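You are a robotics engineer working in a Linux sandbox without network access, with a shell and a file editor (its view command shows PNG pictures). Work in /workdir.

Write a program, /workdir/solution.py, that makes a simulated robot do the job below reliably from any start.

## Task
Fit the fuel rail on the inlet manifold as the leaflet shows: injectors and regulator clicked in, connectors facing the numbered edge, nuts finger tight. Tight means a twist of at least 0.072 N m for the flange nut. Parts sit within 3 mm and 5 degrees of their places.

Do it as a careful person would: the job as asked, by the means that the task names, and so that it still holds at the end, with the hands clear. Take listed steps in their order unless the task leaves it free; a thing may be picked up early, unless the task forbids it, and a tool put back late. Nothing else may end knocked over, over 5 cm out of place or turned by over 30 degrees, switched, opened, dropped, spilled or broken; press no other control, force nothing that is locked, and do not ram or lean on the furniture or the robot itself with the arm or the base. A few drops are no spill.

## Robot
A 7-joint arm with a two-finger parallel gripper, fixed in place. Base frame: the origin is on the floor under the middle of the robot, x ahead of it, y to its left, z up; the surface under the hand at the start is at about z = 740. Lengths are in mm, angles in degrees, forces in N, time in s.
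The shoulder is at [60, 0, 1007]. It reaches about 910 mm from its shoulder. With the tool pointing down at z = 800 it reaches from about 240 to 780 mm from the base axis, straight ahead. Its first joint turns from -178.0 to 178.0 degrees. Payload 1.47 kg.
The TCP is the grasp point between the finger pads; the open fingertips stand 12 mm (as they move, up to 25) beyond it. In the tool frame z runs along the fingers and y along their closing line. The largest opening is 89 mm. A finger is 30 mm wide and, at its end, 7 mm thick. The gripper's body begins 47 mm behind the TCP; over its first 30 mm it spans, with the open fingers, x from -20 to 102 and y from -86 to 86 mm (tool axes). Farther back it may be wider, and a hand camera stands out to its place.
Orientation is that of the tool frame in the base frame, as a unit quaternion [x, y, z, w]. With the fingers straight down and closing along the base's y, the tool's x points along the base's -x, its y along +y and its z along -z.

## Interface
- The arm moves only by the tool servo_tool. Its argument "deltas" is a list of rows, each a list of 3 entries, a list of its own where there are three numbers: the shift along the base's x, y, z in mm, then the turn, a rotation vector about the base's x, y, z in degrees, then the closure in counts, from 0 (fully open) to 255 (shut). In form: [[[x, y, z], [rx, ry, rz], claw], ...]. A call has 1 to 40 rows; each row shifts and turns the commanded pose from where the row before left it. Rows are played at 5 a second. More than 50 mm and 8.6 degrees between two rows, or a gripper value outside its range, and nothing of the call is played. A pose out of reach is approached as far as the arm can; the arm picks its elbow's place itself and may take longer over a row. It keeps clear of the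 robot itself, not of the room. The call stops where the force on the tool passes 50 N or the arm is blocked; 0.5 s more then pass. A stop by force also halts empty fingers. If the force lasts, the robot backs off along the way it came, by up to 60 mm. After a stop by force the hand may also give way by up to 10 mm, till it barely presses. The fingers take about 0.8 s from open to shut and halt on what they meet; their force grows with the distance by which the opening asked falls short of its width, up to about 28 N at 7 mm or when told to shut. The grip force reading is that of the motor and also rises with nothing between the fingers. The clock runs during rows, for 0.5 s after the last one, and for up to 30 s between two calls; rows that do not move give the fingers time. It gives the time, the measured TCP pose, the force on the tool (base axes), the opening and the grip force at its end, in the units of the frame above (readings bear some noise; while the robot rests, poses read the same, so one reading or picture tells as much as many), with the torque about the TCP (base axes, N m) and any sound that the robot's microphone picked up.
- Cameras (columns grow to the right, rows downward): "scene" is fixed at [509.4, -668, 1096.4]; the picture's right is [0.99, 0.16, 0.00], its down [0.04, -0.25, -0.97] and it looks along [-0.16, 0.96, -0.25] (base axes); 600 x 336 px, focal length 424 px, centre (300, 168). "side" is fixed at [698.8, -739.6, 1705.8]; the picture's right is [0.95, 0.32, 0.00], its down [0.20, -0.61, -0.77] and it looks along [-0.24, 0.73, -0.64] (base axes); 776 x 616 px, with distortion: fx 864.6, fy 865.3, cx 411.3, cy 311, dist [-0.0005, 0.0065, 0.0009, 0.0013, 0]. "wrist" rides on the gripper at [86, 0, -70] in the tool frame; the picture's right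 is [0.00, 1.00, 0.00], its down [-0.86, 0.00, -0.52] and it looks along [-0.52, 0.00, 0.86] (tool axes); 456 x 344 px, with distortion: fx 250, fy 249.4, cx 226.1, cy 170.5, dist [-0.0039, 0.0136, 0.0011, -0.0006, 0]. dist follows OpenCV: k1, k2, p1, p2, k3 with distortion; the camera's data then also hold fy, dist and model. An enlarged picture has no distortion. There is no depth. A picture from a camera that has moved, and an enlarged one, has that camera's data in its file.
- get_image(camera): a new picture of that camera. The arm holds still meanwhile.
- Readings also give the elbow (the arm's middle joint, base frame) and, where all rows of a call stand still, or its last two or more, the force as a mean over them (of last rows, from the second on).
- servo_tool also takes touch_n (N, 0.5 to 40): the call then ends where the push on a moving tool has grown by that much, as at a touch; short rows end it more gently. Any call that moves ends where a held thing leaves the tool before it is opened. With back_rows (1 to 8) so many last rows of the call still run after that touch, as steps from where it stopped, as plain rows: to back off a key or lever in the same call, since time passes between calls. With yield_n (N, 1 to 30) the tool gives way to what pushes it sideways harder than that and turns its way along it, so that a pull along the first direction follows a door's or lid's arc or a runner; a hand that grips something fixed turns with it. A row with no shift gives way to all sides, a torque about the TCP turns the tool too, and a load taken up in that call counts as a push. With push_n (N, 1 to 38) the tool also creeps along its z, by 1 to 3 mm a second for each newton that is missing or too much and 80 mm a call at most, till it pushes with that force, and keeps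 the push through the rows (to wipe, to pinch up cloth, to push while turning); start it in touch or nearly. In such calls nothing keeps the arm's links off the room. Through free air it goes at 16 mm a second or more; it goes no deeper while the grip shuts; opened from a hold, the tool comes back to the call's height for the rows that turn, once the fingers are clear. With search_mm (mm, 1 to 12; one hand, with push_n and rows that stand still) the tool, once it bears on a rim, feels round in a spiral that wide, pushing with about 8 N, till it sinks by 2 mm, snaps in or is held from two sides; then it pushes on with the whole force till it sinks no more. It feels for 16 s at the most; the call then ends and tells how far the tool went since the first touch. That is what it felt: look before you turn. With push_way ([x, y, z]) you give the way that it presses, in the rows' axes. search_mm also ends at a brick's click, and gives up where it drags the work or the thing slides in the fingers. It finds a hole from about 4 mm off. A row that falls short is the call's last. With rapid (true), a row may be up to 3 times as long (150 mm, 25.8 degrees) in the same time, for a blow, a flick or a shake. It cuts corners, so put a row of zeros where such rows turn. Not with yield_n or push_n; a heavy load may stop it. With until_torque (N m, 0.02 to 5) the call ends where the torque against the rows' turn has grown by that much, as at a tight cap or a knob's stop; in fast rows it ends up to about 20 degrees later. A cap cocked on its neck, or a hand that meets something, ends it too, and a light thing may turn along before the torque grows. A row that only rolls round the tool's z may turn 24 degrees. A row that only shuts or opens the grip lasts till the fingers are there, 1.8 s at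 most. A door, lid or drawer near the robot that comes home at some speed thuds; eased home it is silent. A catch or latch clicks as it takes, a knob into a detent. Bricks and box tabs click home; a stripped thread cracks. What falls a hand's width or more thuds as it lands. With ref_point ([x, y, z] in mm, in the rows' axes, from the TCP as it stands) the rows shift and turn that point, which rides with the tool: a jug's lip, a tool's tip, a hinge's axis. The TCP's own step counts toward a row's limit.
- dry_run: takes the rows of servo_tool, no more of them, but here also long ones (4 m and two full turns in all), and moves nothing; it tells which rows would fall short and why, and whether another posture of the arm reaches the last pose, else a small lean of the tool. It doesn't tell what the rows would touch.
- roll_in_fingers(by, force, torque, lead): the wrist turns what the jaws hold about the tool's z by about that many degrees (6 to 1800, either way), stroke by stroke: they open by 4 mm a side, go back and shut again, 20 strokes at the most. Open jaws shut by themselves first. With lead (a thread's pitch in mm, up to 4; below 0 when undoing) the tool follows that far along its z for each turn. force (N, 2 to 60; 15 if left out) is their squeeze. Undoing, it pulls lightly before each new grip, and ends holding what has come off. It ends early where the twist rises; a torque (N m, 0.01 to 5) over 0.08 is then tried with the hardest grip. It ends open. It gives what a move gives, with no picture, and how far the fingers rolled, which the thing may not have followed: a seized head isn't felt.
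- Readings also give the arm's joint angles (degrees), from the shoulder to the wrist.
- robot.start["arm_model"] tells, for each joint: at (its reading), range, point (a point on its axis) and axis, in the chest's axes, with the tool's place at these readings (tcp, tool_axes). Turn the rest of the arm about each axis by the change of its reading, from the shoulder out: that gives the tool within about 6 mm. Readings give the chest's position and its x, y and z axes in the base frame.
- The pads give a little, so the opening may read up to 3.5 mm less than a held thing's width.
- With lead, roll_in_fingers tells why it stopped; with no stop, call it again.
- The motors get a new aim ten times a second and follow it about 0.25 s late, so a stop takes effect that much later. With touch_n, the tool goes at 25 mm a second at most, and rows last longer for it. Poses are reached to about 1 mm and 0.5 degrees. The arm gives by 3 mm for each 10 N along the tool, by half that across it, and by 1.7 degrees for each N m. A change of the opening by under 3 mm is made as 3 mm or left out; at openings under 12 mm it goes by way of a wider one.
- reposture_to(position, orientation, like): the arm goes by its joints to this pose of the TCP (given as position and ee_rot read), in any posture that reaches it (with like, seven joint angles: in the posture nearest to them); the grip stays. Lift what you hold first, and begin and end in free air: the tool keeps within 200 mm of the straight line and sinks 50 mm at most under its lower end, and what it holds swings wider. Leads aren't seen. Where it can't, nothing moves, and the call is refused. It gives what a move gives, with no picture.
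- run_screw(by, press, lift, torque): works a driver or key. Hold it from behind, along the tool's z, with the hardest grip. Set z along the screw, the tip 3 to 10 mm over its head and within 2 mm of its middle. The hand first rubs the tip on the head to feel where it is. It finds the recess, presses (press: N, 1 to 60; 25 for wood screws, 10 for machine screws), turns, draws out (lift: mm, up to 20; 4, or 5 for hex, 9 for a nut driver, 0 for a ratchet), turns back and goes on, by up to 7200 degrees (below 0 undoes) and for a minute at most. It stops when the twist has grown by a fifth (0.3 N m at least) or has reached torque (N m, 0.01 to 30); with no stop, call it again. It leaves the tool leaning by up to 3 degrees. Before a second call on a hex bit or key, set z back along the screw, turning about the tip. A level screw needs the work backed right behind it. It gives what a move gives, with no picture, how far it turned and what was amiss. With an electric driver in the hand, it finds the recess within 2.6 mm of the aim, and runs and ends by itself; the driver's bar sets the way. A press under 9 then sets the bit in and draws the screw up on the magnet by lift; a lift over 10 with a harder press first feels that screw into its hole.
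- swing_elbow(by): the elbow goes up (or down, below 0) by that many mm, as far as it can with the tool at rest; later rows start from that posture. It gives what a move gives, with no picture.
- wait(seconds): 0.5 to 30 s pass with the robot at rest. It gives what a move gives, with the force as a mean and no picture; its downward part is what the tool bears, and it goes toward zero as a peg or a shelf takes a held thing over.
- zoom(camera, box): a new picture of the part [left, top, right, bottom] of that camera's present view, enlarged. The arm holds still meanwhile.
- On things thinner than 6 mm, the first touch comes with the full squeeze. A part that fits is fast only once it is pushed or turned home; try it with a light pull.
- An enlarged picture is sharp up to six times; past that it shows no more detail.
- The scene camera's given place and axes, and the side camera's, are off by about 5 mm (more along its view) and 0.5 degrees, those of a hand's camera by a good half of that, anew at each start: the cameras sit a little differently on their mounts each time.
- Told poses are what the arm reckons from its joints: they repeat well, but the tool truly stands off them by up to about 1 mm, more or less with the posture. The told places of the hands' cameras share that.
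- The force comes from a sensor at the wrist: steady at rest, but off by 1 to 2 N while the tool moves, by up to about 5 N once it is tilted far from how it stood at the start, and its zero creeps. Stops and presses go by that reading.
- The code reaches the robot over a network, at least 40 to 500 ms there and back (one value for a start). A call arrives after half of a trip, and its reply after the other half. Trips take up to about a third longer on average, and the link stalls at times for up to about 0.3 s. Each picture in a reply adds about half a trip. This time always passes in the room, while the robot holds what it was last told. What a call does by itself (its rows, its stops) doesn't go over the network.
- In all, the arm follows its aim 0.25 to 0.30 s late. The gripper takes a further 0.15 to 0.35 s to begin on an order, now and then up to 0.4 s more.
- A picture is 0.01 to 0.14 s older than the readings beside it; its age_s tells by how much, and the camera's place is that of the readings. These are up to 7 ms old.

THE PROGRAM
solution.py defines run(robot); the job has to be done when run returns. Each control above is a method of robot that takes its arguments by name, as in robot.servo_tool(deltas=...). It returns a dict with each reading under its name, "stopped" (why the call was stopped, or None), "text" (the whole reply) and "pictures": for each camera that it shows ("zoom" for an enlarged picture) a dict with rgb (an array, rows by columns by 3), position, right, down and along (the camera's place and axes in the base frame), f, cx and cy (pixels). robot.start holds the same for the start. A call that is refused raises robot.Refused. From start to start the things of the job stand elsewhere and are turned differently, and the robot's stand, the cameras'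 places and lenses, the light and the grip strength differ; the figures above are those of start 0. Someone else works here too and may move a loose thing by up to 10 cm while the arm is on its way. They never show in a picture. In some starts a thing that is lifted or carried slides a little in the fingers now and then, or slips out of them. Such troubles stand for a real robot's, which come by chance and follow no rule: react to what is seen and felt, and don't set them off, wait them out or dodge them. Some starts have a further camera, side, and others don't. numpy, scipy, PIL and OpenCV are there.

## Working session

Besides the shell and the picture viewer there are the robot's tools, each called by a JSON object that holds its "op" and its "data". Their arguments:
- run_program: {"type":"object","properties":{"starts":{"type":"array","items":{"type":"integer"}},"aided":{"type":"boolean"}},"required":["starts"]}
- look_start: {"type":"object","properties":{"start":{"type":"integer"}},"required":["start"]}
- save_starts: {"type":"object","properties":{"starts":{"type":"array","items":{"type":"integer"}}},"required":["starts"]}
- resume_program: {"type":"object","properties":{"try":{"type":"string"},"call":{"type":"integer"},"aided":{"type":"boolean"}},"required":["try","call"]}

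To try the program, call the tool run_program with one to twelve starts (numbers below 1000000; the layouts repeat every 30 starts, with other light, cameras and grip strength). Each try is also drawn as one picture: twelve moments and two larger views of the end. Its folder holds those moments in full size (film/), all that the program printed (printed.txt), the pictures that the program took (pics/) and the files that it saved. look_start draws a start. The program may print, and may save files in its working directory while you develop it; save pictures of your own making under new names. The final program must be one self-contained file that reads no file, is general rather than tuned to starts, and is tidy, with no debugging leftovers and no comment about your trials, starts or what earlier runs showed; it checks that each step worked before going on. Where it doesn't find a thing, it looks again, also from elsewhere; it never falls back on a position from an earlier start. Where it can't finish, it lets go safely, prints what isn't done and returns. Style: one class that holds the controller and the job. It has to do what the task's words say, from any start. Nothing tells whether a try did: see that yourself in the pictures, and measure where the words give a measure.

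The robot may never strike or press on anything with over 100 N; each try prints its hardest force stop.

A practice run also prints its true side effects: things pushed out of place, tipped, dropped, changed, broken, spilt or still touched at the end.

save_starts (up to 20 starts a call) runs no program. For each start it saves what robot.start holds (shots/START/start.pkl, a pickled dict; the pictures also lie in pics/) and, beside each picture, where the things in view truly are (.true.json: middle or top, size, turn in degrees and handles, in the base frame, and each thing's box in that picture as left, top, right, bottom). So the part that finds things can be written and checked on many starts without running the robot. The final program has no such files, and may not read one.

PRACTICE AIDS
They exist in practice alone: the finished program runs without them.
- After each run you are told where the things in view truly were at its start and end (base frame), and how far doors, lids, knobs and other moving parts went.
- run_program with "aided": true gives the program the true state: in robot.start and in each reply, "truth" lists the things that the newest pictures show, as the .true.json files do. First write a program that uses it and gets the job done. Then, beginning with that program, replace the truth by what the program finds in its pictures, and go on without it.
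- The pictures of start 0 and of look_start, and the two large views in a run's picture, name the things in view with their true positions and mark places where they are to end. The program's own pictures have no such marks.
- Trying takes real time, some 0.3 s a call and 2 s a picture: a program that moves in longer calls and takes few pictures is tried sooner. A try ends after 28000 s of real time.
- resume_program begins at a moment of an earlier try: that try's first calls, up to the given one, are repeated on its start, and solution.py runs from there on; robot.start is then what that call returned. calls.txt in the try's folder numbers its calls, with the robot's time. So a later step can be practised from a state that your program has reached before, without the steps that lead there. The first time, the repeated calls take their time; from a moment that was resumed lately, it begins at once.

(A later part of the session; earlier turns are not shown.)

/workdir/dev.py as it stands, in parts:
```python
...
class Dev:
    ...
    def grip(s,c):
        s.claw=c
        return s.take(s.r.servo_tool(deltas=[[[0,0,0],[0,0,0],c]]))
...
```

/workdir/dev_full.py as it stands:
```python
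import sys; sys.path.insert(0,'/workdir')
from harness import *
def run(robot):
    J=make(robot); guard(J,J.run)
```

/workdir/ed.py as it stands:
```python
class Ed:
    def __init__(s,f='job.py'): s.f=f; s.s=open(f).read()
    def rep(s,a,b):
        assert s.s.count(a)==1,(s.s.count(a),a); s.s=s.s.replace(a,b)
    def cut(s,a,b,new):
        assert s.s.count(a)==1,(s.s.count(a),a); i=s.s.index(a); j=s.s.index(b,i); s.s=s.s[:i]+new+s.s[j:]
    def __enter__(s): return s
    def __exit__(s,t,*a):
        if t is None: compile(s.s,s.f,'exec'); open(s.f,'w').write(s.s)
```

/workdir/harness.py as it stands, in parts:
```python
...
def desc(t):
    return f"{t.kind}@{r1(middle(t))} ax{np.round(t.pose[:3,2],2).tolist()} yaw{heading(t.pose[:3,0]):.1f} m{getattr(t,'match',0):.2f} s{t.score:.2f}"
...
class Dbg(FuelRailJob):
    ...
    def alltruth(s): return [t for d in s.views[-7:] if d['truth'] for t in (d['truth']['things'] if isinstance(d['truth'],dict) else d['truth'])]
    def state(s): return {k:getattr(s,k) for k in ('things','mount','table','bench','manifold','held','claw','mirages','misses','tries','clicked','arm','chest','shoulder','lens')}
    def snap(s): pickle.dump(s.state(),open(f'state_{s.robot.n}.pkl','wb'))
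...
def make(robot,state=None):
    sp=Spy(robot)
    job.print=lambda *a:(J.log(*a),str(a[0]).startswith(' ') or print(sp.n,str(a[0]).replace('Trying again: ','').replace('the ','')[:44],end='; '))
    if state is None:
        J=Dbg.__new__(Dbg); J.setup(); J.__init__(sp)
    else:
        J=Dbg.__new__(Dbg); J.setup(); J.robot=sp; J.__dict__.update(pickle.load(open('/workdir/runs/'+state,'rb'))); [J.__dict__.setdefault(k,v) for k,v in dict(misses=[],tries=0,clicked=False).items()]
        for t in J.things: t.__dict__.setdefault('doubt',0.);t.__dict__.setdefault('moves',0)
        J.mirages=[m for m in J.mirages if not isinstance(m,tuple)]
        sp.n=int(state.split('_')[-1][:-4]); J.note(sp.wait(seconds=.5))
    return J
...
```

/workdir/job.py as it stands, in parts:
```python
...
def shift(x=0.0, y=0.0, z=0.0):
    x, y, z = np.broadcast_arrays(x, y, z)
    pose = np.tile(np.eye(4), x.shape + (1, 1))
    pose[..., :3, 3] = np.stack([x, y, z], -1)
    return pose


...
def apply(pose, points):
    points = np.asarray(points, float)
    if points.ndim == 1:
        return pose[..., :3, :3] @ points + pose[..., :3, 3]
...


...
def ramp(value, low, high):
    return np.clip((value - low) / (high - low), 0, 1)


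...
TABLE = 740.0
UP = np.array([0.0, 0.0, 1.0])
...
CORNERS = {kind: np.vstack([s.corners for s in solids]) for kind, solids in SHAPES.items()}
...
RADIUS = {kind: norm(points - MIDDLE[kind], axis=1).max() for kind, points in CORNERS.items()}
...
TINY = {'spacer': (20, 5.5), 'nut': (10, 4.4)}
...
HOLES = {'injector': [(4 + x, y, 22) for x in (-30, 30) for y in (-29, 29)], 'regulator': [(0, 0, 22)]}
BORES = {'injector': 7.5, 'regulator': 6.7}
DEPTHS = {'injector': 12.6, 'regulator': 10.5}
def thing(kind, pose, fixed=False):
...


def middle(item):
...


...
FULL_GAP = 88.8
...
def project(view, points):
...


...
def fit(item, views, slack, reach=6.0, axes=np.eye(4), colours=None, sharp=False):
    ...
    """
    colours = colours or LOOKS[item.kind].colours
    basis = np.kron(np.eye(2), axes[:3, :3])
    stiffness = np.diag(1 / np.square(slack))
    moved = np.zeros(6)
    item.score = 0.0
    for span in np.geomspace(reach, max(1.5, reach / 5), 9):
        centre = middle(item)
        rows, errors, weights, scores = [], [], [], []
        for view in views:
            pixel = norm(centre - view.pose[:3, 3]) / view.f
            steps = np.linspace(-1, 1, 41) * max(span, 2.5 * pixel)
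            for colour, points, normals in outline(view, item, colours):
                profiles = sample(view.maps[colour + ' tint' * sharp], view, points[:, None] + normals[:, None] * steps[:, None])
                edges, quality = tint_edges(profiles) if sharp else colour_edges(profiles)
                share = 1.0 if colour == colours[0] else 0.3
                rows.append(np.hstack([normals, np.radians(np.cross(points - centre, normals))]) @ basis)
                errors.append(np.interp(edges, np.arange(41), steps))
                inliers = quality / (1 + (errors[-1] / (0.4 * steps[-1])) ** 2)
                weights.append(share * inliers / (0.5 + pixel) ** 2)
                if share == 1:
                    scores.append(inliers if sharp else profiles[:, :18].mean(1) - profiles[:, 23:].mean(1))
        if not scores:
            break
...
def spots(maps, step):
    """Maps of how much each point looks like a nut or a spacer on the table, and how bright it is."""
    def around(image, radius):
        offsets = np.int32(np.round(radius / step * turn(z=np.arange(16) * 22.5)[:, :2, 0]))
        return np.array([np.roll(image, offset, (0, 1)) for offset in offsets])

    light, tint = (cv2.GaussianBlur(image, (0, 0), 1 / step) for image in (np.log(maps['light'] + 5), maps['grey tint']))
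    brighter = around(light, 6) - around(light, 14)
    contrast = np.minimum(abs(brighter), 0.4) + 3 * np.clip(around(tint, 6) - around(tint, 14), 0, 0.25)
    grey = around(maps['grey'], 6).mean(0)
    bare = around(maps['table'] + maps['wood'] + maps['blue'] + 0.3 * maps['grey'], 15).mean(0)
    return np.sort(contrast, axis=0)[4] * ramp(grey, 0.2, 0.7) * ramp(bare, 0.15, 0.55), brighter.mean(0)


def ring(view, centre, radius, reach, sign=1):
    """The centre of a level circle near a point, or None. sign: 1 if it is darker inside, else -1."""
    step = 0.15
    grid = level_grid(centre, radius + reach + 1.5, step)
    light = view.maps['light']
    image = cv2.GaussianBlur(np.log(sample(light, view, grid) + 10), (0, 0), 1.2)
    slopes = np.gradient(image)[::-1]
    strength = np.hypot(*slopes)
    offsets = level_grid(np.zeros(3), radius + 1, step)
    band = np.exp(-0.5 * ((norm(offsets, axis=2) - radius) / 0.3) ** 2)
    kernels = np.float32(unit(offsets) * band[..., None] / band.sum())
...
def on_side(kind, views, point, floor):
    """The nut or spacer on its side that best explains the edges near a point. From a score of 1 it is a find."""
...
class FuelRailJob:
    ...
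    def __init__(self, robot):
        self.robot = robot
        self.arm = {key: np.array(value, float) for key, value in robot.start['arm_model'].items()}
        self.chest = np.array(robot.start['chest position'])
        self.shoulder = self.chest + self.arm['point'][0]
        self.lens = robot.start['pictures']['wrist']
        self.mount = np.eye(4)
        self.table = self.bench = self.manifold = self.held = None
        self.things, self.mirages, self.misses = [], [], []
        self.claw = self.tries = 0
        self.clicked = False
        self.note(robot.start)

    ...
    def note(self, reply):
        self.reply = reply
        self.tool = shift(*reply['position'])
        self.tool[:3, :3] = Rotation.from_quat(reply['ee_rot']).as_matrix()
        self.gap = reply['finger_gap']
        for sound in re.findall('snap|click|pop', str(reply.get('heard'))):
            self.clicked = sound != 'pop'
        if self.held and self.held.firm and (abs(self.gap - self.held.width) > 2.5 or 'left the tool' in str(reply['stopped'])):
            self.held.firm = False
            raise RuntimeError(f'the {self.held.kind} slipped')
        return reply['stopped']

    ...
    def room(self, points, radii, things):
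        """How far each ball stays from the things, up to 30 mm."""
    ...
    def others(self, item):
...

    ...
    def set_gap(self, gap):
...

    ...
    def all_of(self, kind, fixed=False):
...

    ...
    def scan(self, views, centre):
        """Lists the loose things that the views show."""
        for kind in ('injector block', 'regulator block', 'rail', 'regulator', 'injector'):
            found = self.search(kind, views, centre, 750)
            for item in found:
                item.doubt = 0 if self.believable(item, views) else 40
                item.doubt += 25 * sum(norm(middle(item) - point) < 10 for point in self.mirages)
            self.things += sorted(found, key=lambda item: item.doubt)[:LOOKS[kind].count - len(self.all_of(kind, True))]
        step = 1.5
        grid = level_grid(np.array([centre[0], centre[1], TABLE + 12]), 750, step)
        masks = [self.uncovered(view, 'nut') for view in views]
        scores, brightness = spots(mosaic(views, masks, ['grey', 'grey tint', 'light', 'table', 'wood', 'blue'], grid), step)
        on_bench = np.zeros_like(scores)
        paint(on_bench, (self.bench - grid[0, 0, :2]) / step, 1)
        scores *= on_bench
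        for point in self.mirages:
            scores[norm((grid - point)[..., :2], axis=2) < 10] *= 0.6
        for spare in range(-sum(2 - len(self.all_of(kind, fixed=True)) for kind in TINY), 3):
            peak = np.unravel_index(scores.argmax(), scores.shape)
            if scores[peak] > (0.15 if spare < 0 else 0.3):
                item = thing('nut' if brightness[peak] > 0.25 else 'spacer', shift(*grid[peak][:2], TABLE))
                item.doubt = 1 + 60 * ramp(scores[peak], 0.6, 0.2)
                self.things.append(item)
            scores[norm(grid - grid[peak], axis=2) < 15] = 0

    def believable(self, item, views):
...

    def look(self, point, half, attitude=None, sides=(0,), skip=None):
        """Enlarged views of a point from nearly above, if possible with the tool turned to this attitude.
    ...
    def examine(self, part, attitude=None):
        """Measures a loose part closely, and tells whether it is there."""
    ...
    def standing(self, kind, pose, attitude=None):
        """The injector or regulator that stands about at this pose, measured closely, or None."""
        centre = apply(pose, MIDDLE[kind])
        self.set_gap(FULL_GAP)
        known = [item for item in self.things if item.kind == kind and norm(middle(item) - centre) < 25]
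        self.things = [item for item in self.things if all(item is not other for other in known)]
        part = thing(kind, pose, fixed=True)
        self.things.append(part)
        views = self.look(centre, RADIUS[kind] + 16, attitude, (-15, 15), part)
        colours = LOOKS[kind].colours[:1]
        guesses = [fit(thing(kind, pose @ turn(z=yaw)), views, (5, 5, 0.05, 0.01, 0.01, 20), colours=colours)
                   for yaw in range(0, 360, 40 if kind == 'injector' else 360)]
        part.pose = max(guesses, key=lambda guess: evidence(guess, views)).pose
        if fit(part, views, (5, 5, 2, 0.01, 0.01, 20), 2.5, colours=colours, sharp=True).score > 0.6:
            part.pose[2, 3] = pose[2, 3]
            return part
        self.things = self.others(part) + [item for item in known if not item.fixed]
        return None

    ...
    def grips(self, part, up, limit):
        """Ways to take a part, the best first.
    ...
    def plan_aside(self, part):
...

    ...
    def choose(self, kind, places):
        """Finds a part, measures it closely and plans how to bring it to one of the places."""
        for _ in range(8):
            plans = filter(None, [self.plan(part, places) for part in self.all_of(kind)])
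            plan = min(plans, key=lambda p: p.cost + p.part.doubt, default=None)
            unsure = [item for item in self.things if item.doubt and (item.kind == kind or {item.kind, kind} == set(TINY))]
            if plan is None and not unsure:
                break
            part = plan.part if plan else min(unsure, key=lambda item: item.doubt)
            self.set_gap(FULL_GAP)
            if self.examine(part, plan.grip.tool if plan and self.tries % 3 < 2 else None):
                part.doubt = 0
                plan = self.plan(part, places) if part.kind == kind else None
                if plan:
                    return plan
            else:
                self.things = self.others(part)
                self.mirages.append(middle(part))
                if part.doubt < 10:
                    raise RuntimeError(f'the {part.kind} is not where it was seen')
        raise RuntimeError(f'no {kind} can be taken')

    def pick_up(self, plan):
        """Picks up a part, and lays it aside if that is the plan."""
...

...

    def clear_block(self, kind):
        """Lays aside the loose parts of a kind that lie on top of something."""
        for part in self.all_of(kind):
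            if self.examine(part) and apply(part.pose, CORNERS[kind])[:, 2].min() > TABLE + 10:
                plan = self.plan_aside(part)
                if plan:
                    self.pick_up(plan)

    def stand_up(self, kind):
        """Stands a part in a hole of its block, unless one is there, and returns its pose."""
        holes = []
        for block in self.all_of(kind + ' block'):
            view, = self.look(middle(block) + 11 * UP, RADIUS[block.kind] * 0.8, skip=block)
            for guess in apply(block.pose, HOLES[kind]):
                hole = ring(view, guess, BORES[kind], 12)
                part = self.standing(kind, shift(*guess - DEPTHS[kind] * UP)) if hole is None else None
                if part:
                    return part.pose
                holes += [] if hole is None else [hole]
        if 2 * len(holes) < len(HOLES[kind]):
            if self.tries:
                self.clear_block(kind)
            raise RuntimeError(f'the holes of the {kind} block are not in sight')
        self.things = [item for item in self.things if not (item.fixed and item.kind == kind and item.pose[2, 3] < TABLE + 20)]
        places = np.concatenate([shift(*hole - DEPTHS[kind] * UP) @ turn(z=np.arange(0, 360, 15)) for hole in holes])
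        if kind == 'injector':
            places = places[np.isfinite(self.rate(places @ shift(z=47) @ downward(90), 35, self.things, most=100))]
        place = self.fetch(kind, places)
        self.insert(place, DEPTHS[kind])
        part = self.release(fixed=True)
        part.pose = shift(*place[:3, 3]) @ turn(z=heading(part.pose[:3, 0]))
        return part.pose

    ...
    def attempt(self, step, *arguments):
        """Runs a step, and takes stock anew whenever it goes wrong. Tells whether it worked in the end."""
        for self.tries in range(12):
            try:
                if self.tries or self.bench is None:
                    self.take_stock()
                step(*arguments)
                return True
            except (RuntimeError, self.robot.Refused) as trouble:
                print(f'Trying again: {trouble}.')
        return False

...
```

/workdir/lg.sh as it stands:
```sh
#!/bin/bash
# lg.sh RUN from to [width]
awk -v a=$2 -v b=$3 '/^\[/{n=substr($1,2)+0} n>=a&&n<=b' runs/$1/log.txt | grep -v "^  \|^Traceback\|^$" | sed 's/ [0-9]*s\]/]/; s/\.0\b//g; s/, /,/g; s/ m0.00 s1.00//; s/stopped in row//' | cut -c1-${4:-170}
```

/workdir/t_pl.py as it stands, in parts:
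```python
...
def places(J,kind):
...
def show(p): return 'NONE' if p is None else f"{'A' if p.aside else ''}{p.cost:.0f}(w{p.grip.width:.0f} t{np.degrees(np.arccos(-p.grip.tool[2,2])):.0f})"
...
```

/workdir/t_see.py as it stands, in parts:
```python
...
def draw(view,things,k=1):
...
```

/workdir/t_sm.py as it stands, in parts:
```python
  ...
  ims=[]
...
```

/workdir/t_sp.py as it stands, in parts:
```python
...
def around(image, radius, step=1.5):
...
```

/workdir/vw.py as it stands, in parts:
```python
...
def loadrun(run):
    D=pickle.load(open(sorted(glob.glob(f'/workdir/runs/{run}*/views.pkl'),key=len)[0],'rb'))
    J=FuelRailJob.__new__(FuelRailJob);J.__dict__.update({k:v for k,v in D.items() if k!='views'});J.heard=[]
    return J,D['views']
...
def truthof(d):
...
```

```bash
cd /workdir; rm v/sp.pkl; python3 - <<'E'
from ed import Ed
with Ed() as e:
    e.cut("""    brighter = around(light, 6) - around(light, 14)
""","""

def ring(""","""    scores = []
    for radius in (3, 6):
        brighter = around(light, radius) - around(light, 14)
        contrast = np.minimum(abs(brighter), 0.4) + 3 * np.clip(around(tint, radius) - around(tint, 14), 0, 0.25)
        scores.append(np.sort(contrast, axis=0)[4] * ramp(around(maps['grey'], radius).mean(0), 0.2, 0.7))
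    bare = around(maps['table'] + maps['wood'] + maps['blue'] + 0.3 * maps['grey'], 15).mean(0)
    return np.mean(scores, axis=0) * ramp(bare, 0.15, 0.55), brighter.mean(0)
""")
    e.rep("self.table = self.bench = self.manifold = self.held = None","self.table = self.bench = self.manifold = self.held = self.slipped_at = None")
    e.rep("""            self.held.firm = False
            raise RuntimeError(f'the {self.held.kind} slipped')""","""            self.held.firm, self.slipped_at = False, self.tool[:3, 3]
            raise RuntimeError(f'the {self.held.kind} slipped')""")
    e.rep("item.doubt = 0 if self.believable(item, views) else 40","item.doubt = 1 if self.believable(item, views) else 40")
    e.cut("""        for point in self.mirages:
            scores[norm""","""            scores[norm(grid - grid[peak], axis=2) < 15] = 0""","""        if self.slipped_at is not None:
            scores *= 1 + 0.7 * ramp(norm((grid - self.slipped_at)[..., :2], axis=2), 160, 60) * ramp(scores, 0.6, 0.3)
        for point in self.mirages:
            scores[norm((grid - point)[..., :2], axis=2) < 10] *= 0.6
        for spare in range(-sum(2 - len(self.all_of(kind, fixed=True)) for kind in TINY), 2 + self.tries):
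            peak = np.unravel_index(scores.argmax(), scores.shape)
            if scores[peak] > (0.15 if spare < 0 or self.tries > 2 else 0.3):
                item = thing('nut' if brightness[peak] > 0.25 else 'spacer', shift(*grid[peak][:2], TABLE))
                item.doubt = 1 + 60 * ramp(scores[peak], 0.65, 0.2)
                self.things.append(item)
""")
    e.cut("""            self.set_gap(FULL_GAP)
            if self.examine(part, plan.grip.tool""","""                if part.doubt < 10:""","""            self.set_gap(FULL_GAP)
            self.mirages.append(middle(part))
            if self.examine(part, plan.grip.tool if plan and not plan.aside and self.tries % 3 < 2 else None):
                self.mirages.pop()
                part.doubt = 0
                plan = self.plan(part, places) if part.kind == kind else None
                if plan:
                    return plan
            else:
                self.things = self.others(part)
""")
    e.cut("""    def clear_block(self, kind):""","""        self.things = [item for item in self.things if not (item.fixed and item.kind == kind and item.pose[2, 3] < TABLE + 20)]""",
'''    def clear_block(self, kind):
        """Lays aside the loose parts of a kind that lie on its block."""
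        for part in self.all_of(kind):
            if self.room(middle(part)[None], 0, self.all_of(kind + ' block'))[0] < 25 and self.examine(part):
                plan = apply(part.pose, CORNERS[kind])[:, 2].min() > TABLE + 10 and self.plan_aside(part)
                if plan:
                    self.pick_up(plan)

    def stand_up(self, kind):
        """Stands a part in a hole of its block, unless one is there, and returns its pose."""
        holes, part = [], None
        for block in self.all_of(kind + ' block'):
            view, = self.look(middle(block) + 11 * UP, RADIUS[block.kind] * 0.8, skip=block)
            for guess in apply(block.pose, HOLES[kind]):
                hole = ring(view, guess, BORES[kind], 12)
                if hole is None:
                    part = self.standing(kind, shift(*guess - DEPTHS[kind] * UP)) or part
                else:
                    holes.append(hole)
        if self.tries:
            self.clear_block(kind)
        if part:
            return part.pose
        if 2 * len(holes) < len(HOLES[kind]):
            raise RuntimeError(f'the holes of the {kind} block are not in sight')
''')
    e.rep("sharp=True).score > 0.6:","sharp=True).score > 0.68:")
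    e.rep("""                step(*arguments)
                return True""","""                step(*arguments)
                self.slipped_at = None
                return True""")
E
sed -i "s/'tries','clicked','arm'/'tries','slipped_at','clicked','arm'/; s/dict(misses=\[\],tries=0,clicked=False)/dict(misses=[],tries=0,clicked=False,slipped_at=None)/" harness.py
sed -i "s/J.heard=\[\]/J.heard=[];J.__dict__.setdefault('slipped_at',None)/" vw.py
./lg.sh 021_start3 0 2000 150 | grep -n "" | sed -n '1,60p'; cat t_pl.py
```

```text
1:[3] find_manifold manifold@[567.9,150,806.8] ax[0,0,1] yaw-90.3 m0.55 s0.81
2:[15] calibrate ([-2.8,0.8,0.1],[-0.03,0.23,-0.2],[521.1,151,740.1],-89.9)
3:[31] survey inj2 reg1 rai1 reg3 inj1 inj0 inj0 inj0 spa1 spa2 nut2 nut2 spa268(25) spa341(31) spa245(31)
4:[36] examine True spacer@[765.3,-117.7,750] ax[0,0,1] yaw0 T[-0.3,-0.3,0] y-178 t0
5:[36] topple spacer residual 0 hover 8.920968814041316
6:[42] Traceback (most recent call last):
7:RuntimeError: the fingers missed the spacer
8:[52] examine True nut@[377.4,-213.7,745] ax[0,0,1] yaw0 T[-0.4,-1.3,0] y62 t0
9:[52] topple nut residual 98.00000000046674 hover 28.121892313004196
10:[54]    posture [30,8.8,-63.3,140.2,10.6,43.5,-11.9] [-33.7,3.9,-0,140.3,-0.9,42.9,-3.1]
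11:[57] take nut gap 13.2 w 13.8 cost 12.1 z [-0.11,0.06,-0.99] err [0.3,0.4,0.9]
12:[62] put_down [-0.2,-0.2,-3.7]
13:[67] examine True nut@[307.5,41.3,745] ax[0,0,1] yaw0 T[-0.5,-0.3,0] y21 t0
14:[67] topple nut residual 7.942233772725288 hover 28.12189231420382
15:[73] take nut gap 14.7 w 13.8 cost 16.7 z [-0.12,-0.03,-0.99] err [0.6,-0.6,0.8]
16:[78] put_down [-0.1,0.5,-2.4]
17:[83] examine True rail@[413.8,124.6,761.9] ax[0,0,1] yaw100.6 m0.76 s0.82 T[0.1,0.3,0.1] y100 t0
18:[83] topple rail residual 15 hover 16.62213481068011
19:[88] take rail gap 22.8 w 22 cost 2.6 z [0.09,-0.49,-0.87] err [0.2,-0.4,0.6]
20:[94] put_down [0.4,-0.3,-6.2]
21:[99] examine False spacer@[765.3,-117.7,750] ax[0,0,1] yaw0 T[-70.3,9.7,0] y177 t0
22:[99] Traceback (most recent call last):
23:AssertionError
24:[108] examine True injector@[405.4,586.3,750.5] ax[0.2,0.98,0] yaw168.6 m0.94 s0.91 T[0.1,0.2,0.4] y169 t90
25:[113] take injector gap 37.2 w 37.4 cost 5.1 z [0.02,-0,-1] err [-0.6,0.2,0.7]
26:[118] put_down [0.8,-0.1,-1.1]
27:[124] examine True regulator@[371.6,-150.3,761] ax[0.69,-0.72,0] yaw-136.3 m0.74 s0.68 T[-0.6,-0.7,0] y-47 t90
28:[129] take regulator gap 41.7 w 42 cost 1.8 z [-0.26,0.27,-0.93] err [0.4,0.3,0.4]
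29:[134] put_down [0.1,0.2,28.6]
30:[151] survey inj2 reg229(40) rai1 reg3 inj0 inj0 inj0 inj1 nut1 spa2 spa1 nut2 spa219(27) spa406(29) spa361(31)
31:[151] >> fit_injector [-144.8,0,45]
32:[153] find_ring [-0.4,-1.2,0]
33:[163] examine True injector@[355.2,476.9,750.8] ax[0.92,-0.4,-0] yaw66.3 m0.90 s0.89 T[-0.3,-0.8,0.2] y67 t90
34:[163]   plan 15.9 False
35:[168] take injector gap 37.2 w 37.4 cost 14 z [-0.71,0.28,-0.64] err [0.6,0.2,0.3]
36:[171]   ins [-0.5  0.1  1.4] [-0.  -0.1 -0.1] [-0.4,0.6,0.8]
37:[179] standing injector@[471.3,417.2,782.9] ax[0,0,1] yaw-13.4 m0.00 s0.87 T[0.5,-0.7,0.1] y-13 t0
38:[184] take injector gap 21.3 w 21 cost 2.3 z [-0,-0,-1] err [-0.6,0.2,-0.6]
39:[187]   ins [-0.3 -0.1  0.1] [-0.1 -0.   0.2] [-0.4,0.2,0.6]
40:[188]    !  snap [] [520.5,294.5,817.5] F [-2.2,-1.2,21.5] gap 21.3
41:[188]   press True [ 0.1  0.1 -1.5] [ 0.3 -0.2 -0.2] [-2.2,-1.2,21.5] [-0.2,0.05,-0.03]
42:[190]   pull True [0. 0. 0.] [-0.4,0.7,-0.9]
43:[197] standing injector@[521.2,294.5,806] ax[0,0,1] yaw-84 m0.00 s0.84 T[-0.6,-0.7,-0] y-84 t0
44:[197]   off [ 0.6 -0.   0. ] -5.9
45:[202] take injector gap 21.3 w 21 cost 10.8 z [-0,-0,-1] err [-0.6,0.1,-0.6]
46:[203]    !  pop [] [520.5,294.8,821.7] F [-0.3,0.7,0.2] gap 21.3
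47:[204]    !  snap [] [520.7,294.7,821.7] F [-3.4,-0.7,21.5] gap 21.3
48:[204]   press True [ 0.2 -0.1  0. ] [ 0.2 -0.3 -0. ] [-3.4,-0.7,21.5] [-0.22,0.06,-0.01]
49:[206]   pull True [0. 0. 0.] [-0.4,0.7,0]
50:[213] standing injector@[521.3,294.6,806] ax[0,-0,1] yaw-89.4 m0.00 s0.83 T[-0.6,-0.5,-0] y-90 t0
51:[213]   off [0.7 0.  0. ] -0.5
52:[213] >> fit_injector [-48.2,0,45]
53:[215] find_ring [-0.1,-0.8,0]
54:[222] examine True injector@[631.6,486.1,750.9] ax[0.88,0.47,-0] yaw118.2 m0.91 s0.88 T[1,0.2,0.1] y118 t90
55:[222]   plan 53.8 True
56:[227] take injector gap 37.2 w 37.4 cost 9.5 z [0.25,0.08,-0.96] err [-0.7,-0.6,0]
57:[232] put_down [1,0.1,0.5]
58:[238] examine True injector@[374,282.7,750.5] ax[0.46,-0.89,0] yaw27.5 m0.00 s0.90 T[-1.8,-1.2,0.4] y28 t90
59:[238]   plan 17.1 False
60:[243] take injector gap 37.5 w 37.4 cost 15.6 z [-0.4,0.75,-0.53] err [-0.2,0.1,0.8]
from t_sm import *
def block_places(J,kind):
    b,=J.all_of(kind+' block');depth=12.6 if kind=='injector' else 10.5
    P=np.concatenate([shift(*h-depth*UP)@turn(z=np.arange(0,360,15)) for h in apply(b.pose,HOLES[kind])])
    return P[np.isfinite(J.rate(P@shift(z=47)@downward(90),35,J.things,most=100))] if kind=='injector' else P
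def places(J,kind):
    if kind in('injector','regulator'): return block_places(J,kind)
    if kind=='rail': return J.on_manifold([0,0,88])[None]
    return J.on_manifold([*STUDS[0][:2],POST_TOP+(40 if kind=='nut' else 0)],np.arange(0,360,30))
def show(p): return 'NONE' if p is None else f"{'A' if p.aside else ''}{p.cost:.0f}(w{p.grip.width:.0f} t{np.degrees(np.arccos(-p.grip.tool[2,2])):.0f})"
def report(J,kinds=('injector','spacer','rail','nut','regulator')):
    o=[]
    for kind in kinds:
        for p in J.all_of(kind):
            p.__dict__.setdefault('doubt',0);p.__dict__.setdefault('moves',0)
            if p.doubt>20: continue
            t0=time.time();P=places(J,kind);pl=J.plan(p,P);s=f"{kind[:3]} r{norm((middle(p)-J.shoulder)[:2]):.0f} {show(pl)}"
            if pl and pl.aside:
                old=p.pose;p.pose=pl.place;p.moves=1;s+='>'+show(J.plan(p,P));p.pose=old
            o.append(s+(f' {time.time()-t0:.0f}s' if time.time()-t0>3 else ''))
    return o
def load_state(f):
    J=FuelRailJob.__new__(FuelRailJob);J.misses=[];J.__dict__.update(pickle.load(open(f,'rb')));return J
if __name__=='__main__':
    for run in sys.argv[1:]:
        f=min(glob.glob(f'runs/{run}/state_*.pkl'),key=lambda f:int(f.split('_')[-1][:-4]))
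        print(run,'; '.join(report(load_state(f))),flush=True)
```

```bash
cd /workdir; ./lg.sh 021_start3 300 2000 150 | head -24; ls runs/021_start3/*.pkl | tr '\n' ' '; cat > t_a.py <<'E'
from t_pl import *
J,V=loadrun('021_start3')
print([(t['name'],t['centre'],t['yaw'],t['tilt']) for d in V[-7:] for t in truthof(d) if 'inj' in t['name'] and t['centre'][2]<800][:3])
for p in J.all_of('injector'):
    print(desc(p),p.doubt,r1(apply(inv(J.manifold.pose),middle(p))),np.round(inv(J.manifold.pose)@p.pose,2)[:3,:3].T.tolist());G=J.grips(p,p.pose[2,:3]*0+UP,180);print(len(G),[(round(g.cost),g.width) for g in G[:4]])
p=J.all_of('injector')[0]
v=max([view(J,d) for d in V[-7:]],key=lambda v:-norm((v.pose[:3,3]-middle(p))[:2]))
im=draw(v,[p],3);u=np.int32(project(v,middle(p))*3);cv2.imwrite('v/a.png',im[max(0,u[1]-200):u[1]+200,max(0,u[0]-300):u[0]+300,::-1])
E
python3 t_a.py
```

```text
[303] take injector gap 37.5 w 37.4 cost 16.5 z [-0.19,0.64,-0.74] err [0.7,-0.1,0.2]
[306]   ins [ 0.3 -0.2  0.8] [ 0.1 -0.1  0. ] [0.1,0.5,0.2]
[315] standing injector@[524.9,482.2,782.9] ax[0,-0,1] yaw151.5 m0.00 s0.91 T[0.4,0.1,0.1] y151 t0
[321] take injector gap 21.3 w 21 cost 11.3 z [-0,0,-1] err [0.5,0.2,0.8]
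[324]   ins [-0.4  0.3  8. ] [-0.3 -0.2 -0.1] [-0.4,0.8,-0.3]
[325]   ins [0.3 0.4 0.1] [0.2 0.6 0.4] [-1.3,0.1,5.7]
[326]    !  snap [] [520.6,102.3,819.4] F [-2.6,-0.3,19.8] gap 21.3
[326]   press True [-0.5 -0.7 -1. ] [ 0.1 -0.3 -0.1] [-2.6,-0.3,19.8] [-0.14,0.13,-0.06]
[328]   pull True [0. 0. 0.] [-0.1,0.8,-0.2]
[335] standing injector@[521.4,102.7,806] ax[-0,-0,1] yaw-89.3 m0.00 s0.84 T[-0.8,-0.6,-0] y-90 t0
[335]   off [0.2 0.1 0. ] -0.7
[335] >> fit_injector [144.8,0,45]
[337] find_ring [-0.1,0.2,0]
[339] Trying again: no injector can be taken.
[360] survey inj1 reg237(40) rai1 reg3 inj1 nut1 spa1 spa207 spa2 spa143(30) spa220(31) spa419(31)
[360] >> fit_injector [144.8,0,45]
[363] find_ring [0.3,0.4,0]
[365] Trying again: no injector can be taken.
[384] survey inj1 reg364(40) rai0 reg4 inj0 spa1 nut2 spa2 spa107 nut425(29) spa222(29) nut298(31)
[384] >> fit_injector [144.8,0,45]
[387] find_ring [0.2,0.6,0]
[389] Trying again: no injector can be taken.
[411] survey inj1 reg379(40) rai1 reg4(40) inj1 nut1 nut1 spa1 spa1(3) spa560(16) spa244(19) spa317(24)
[411] >> fit_injector [144.8,0,45]
runs/021_start3/state_151.pkl runs/021_start3/state_213.pkl runs/021_start3/state_271.pkl runs/021_start3/state_335.pkl runs/021_start3/state_360.pkl runs/021_start3/state_384.pkl runs/021_start3/state_411.pkl runs/021_start3/state_436.pkl runs/021_start3/state_462.pkl runs/021_start3/state_486.pkl runs/021_start3/state_510.pkl runs/021_start3/state_535.pkl runs/021_start3/state_562.pkl runs/021_start3/state_587.pkl runs/021_start3/state_615.pkl runs/021_start3/views.pkl [('fuel injector', [482.0, 153.0, 755.0], 175.0, 90), ('fuel injector', [482.0, 153.0, 755.0], 175.0, 90), ('fuel injector', [482.0, 153.0, 755.0], 175.0, 90)]
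injector@[490.0, 153.3, 751.8] ax[0.06, 0.99, 0.12] yaw-90.1 m0.71 s0.57 0 [-2.4, -31.2, 11.7] [[0.12, -0.0, 0.99], [0.06, 1.0, -0.01], [-0.99, 0.06, 0.12]]
0 []
```

View /workdir/v/a.png

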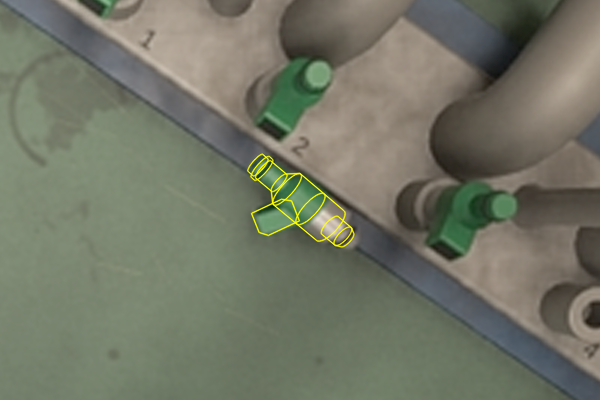

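```bash
cd /workdir; cat > t_a.py <<'E'
from t_pl import *
J,V=loadrun('021_start3')
p=J.all_of('injector')[0];p.moves=0
for dz,dx in ((3,0),(6.7,0),(6.7,-2)):
    q=p.pose; p.pose=shift(dx,0,dz)@q
    G=J.grips(p,UP,180);print(len(G),[(round(g.cost),g.width) for g in G[:4]],show(J.plan(p,places(J,'injector'))));p.pose=q
E
python3 t_a.py
```

```text
0 [] NONE
28 [(29, 37.4), (30, 37.4), (30, 37.4), (30, 37.4)] A63(w37 t12)
28 [(29, 37.4), (29, 37.4), (30, 37.4), (30, 37.4)] A62(w37 t18)
```

```bash
cd /workdir; cp dev_full.py solution.py; python3 -c "
import harness"
```

```text
(no output)
```

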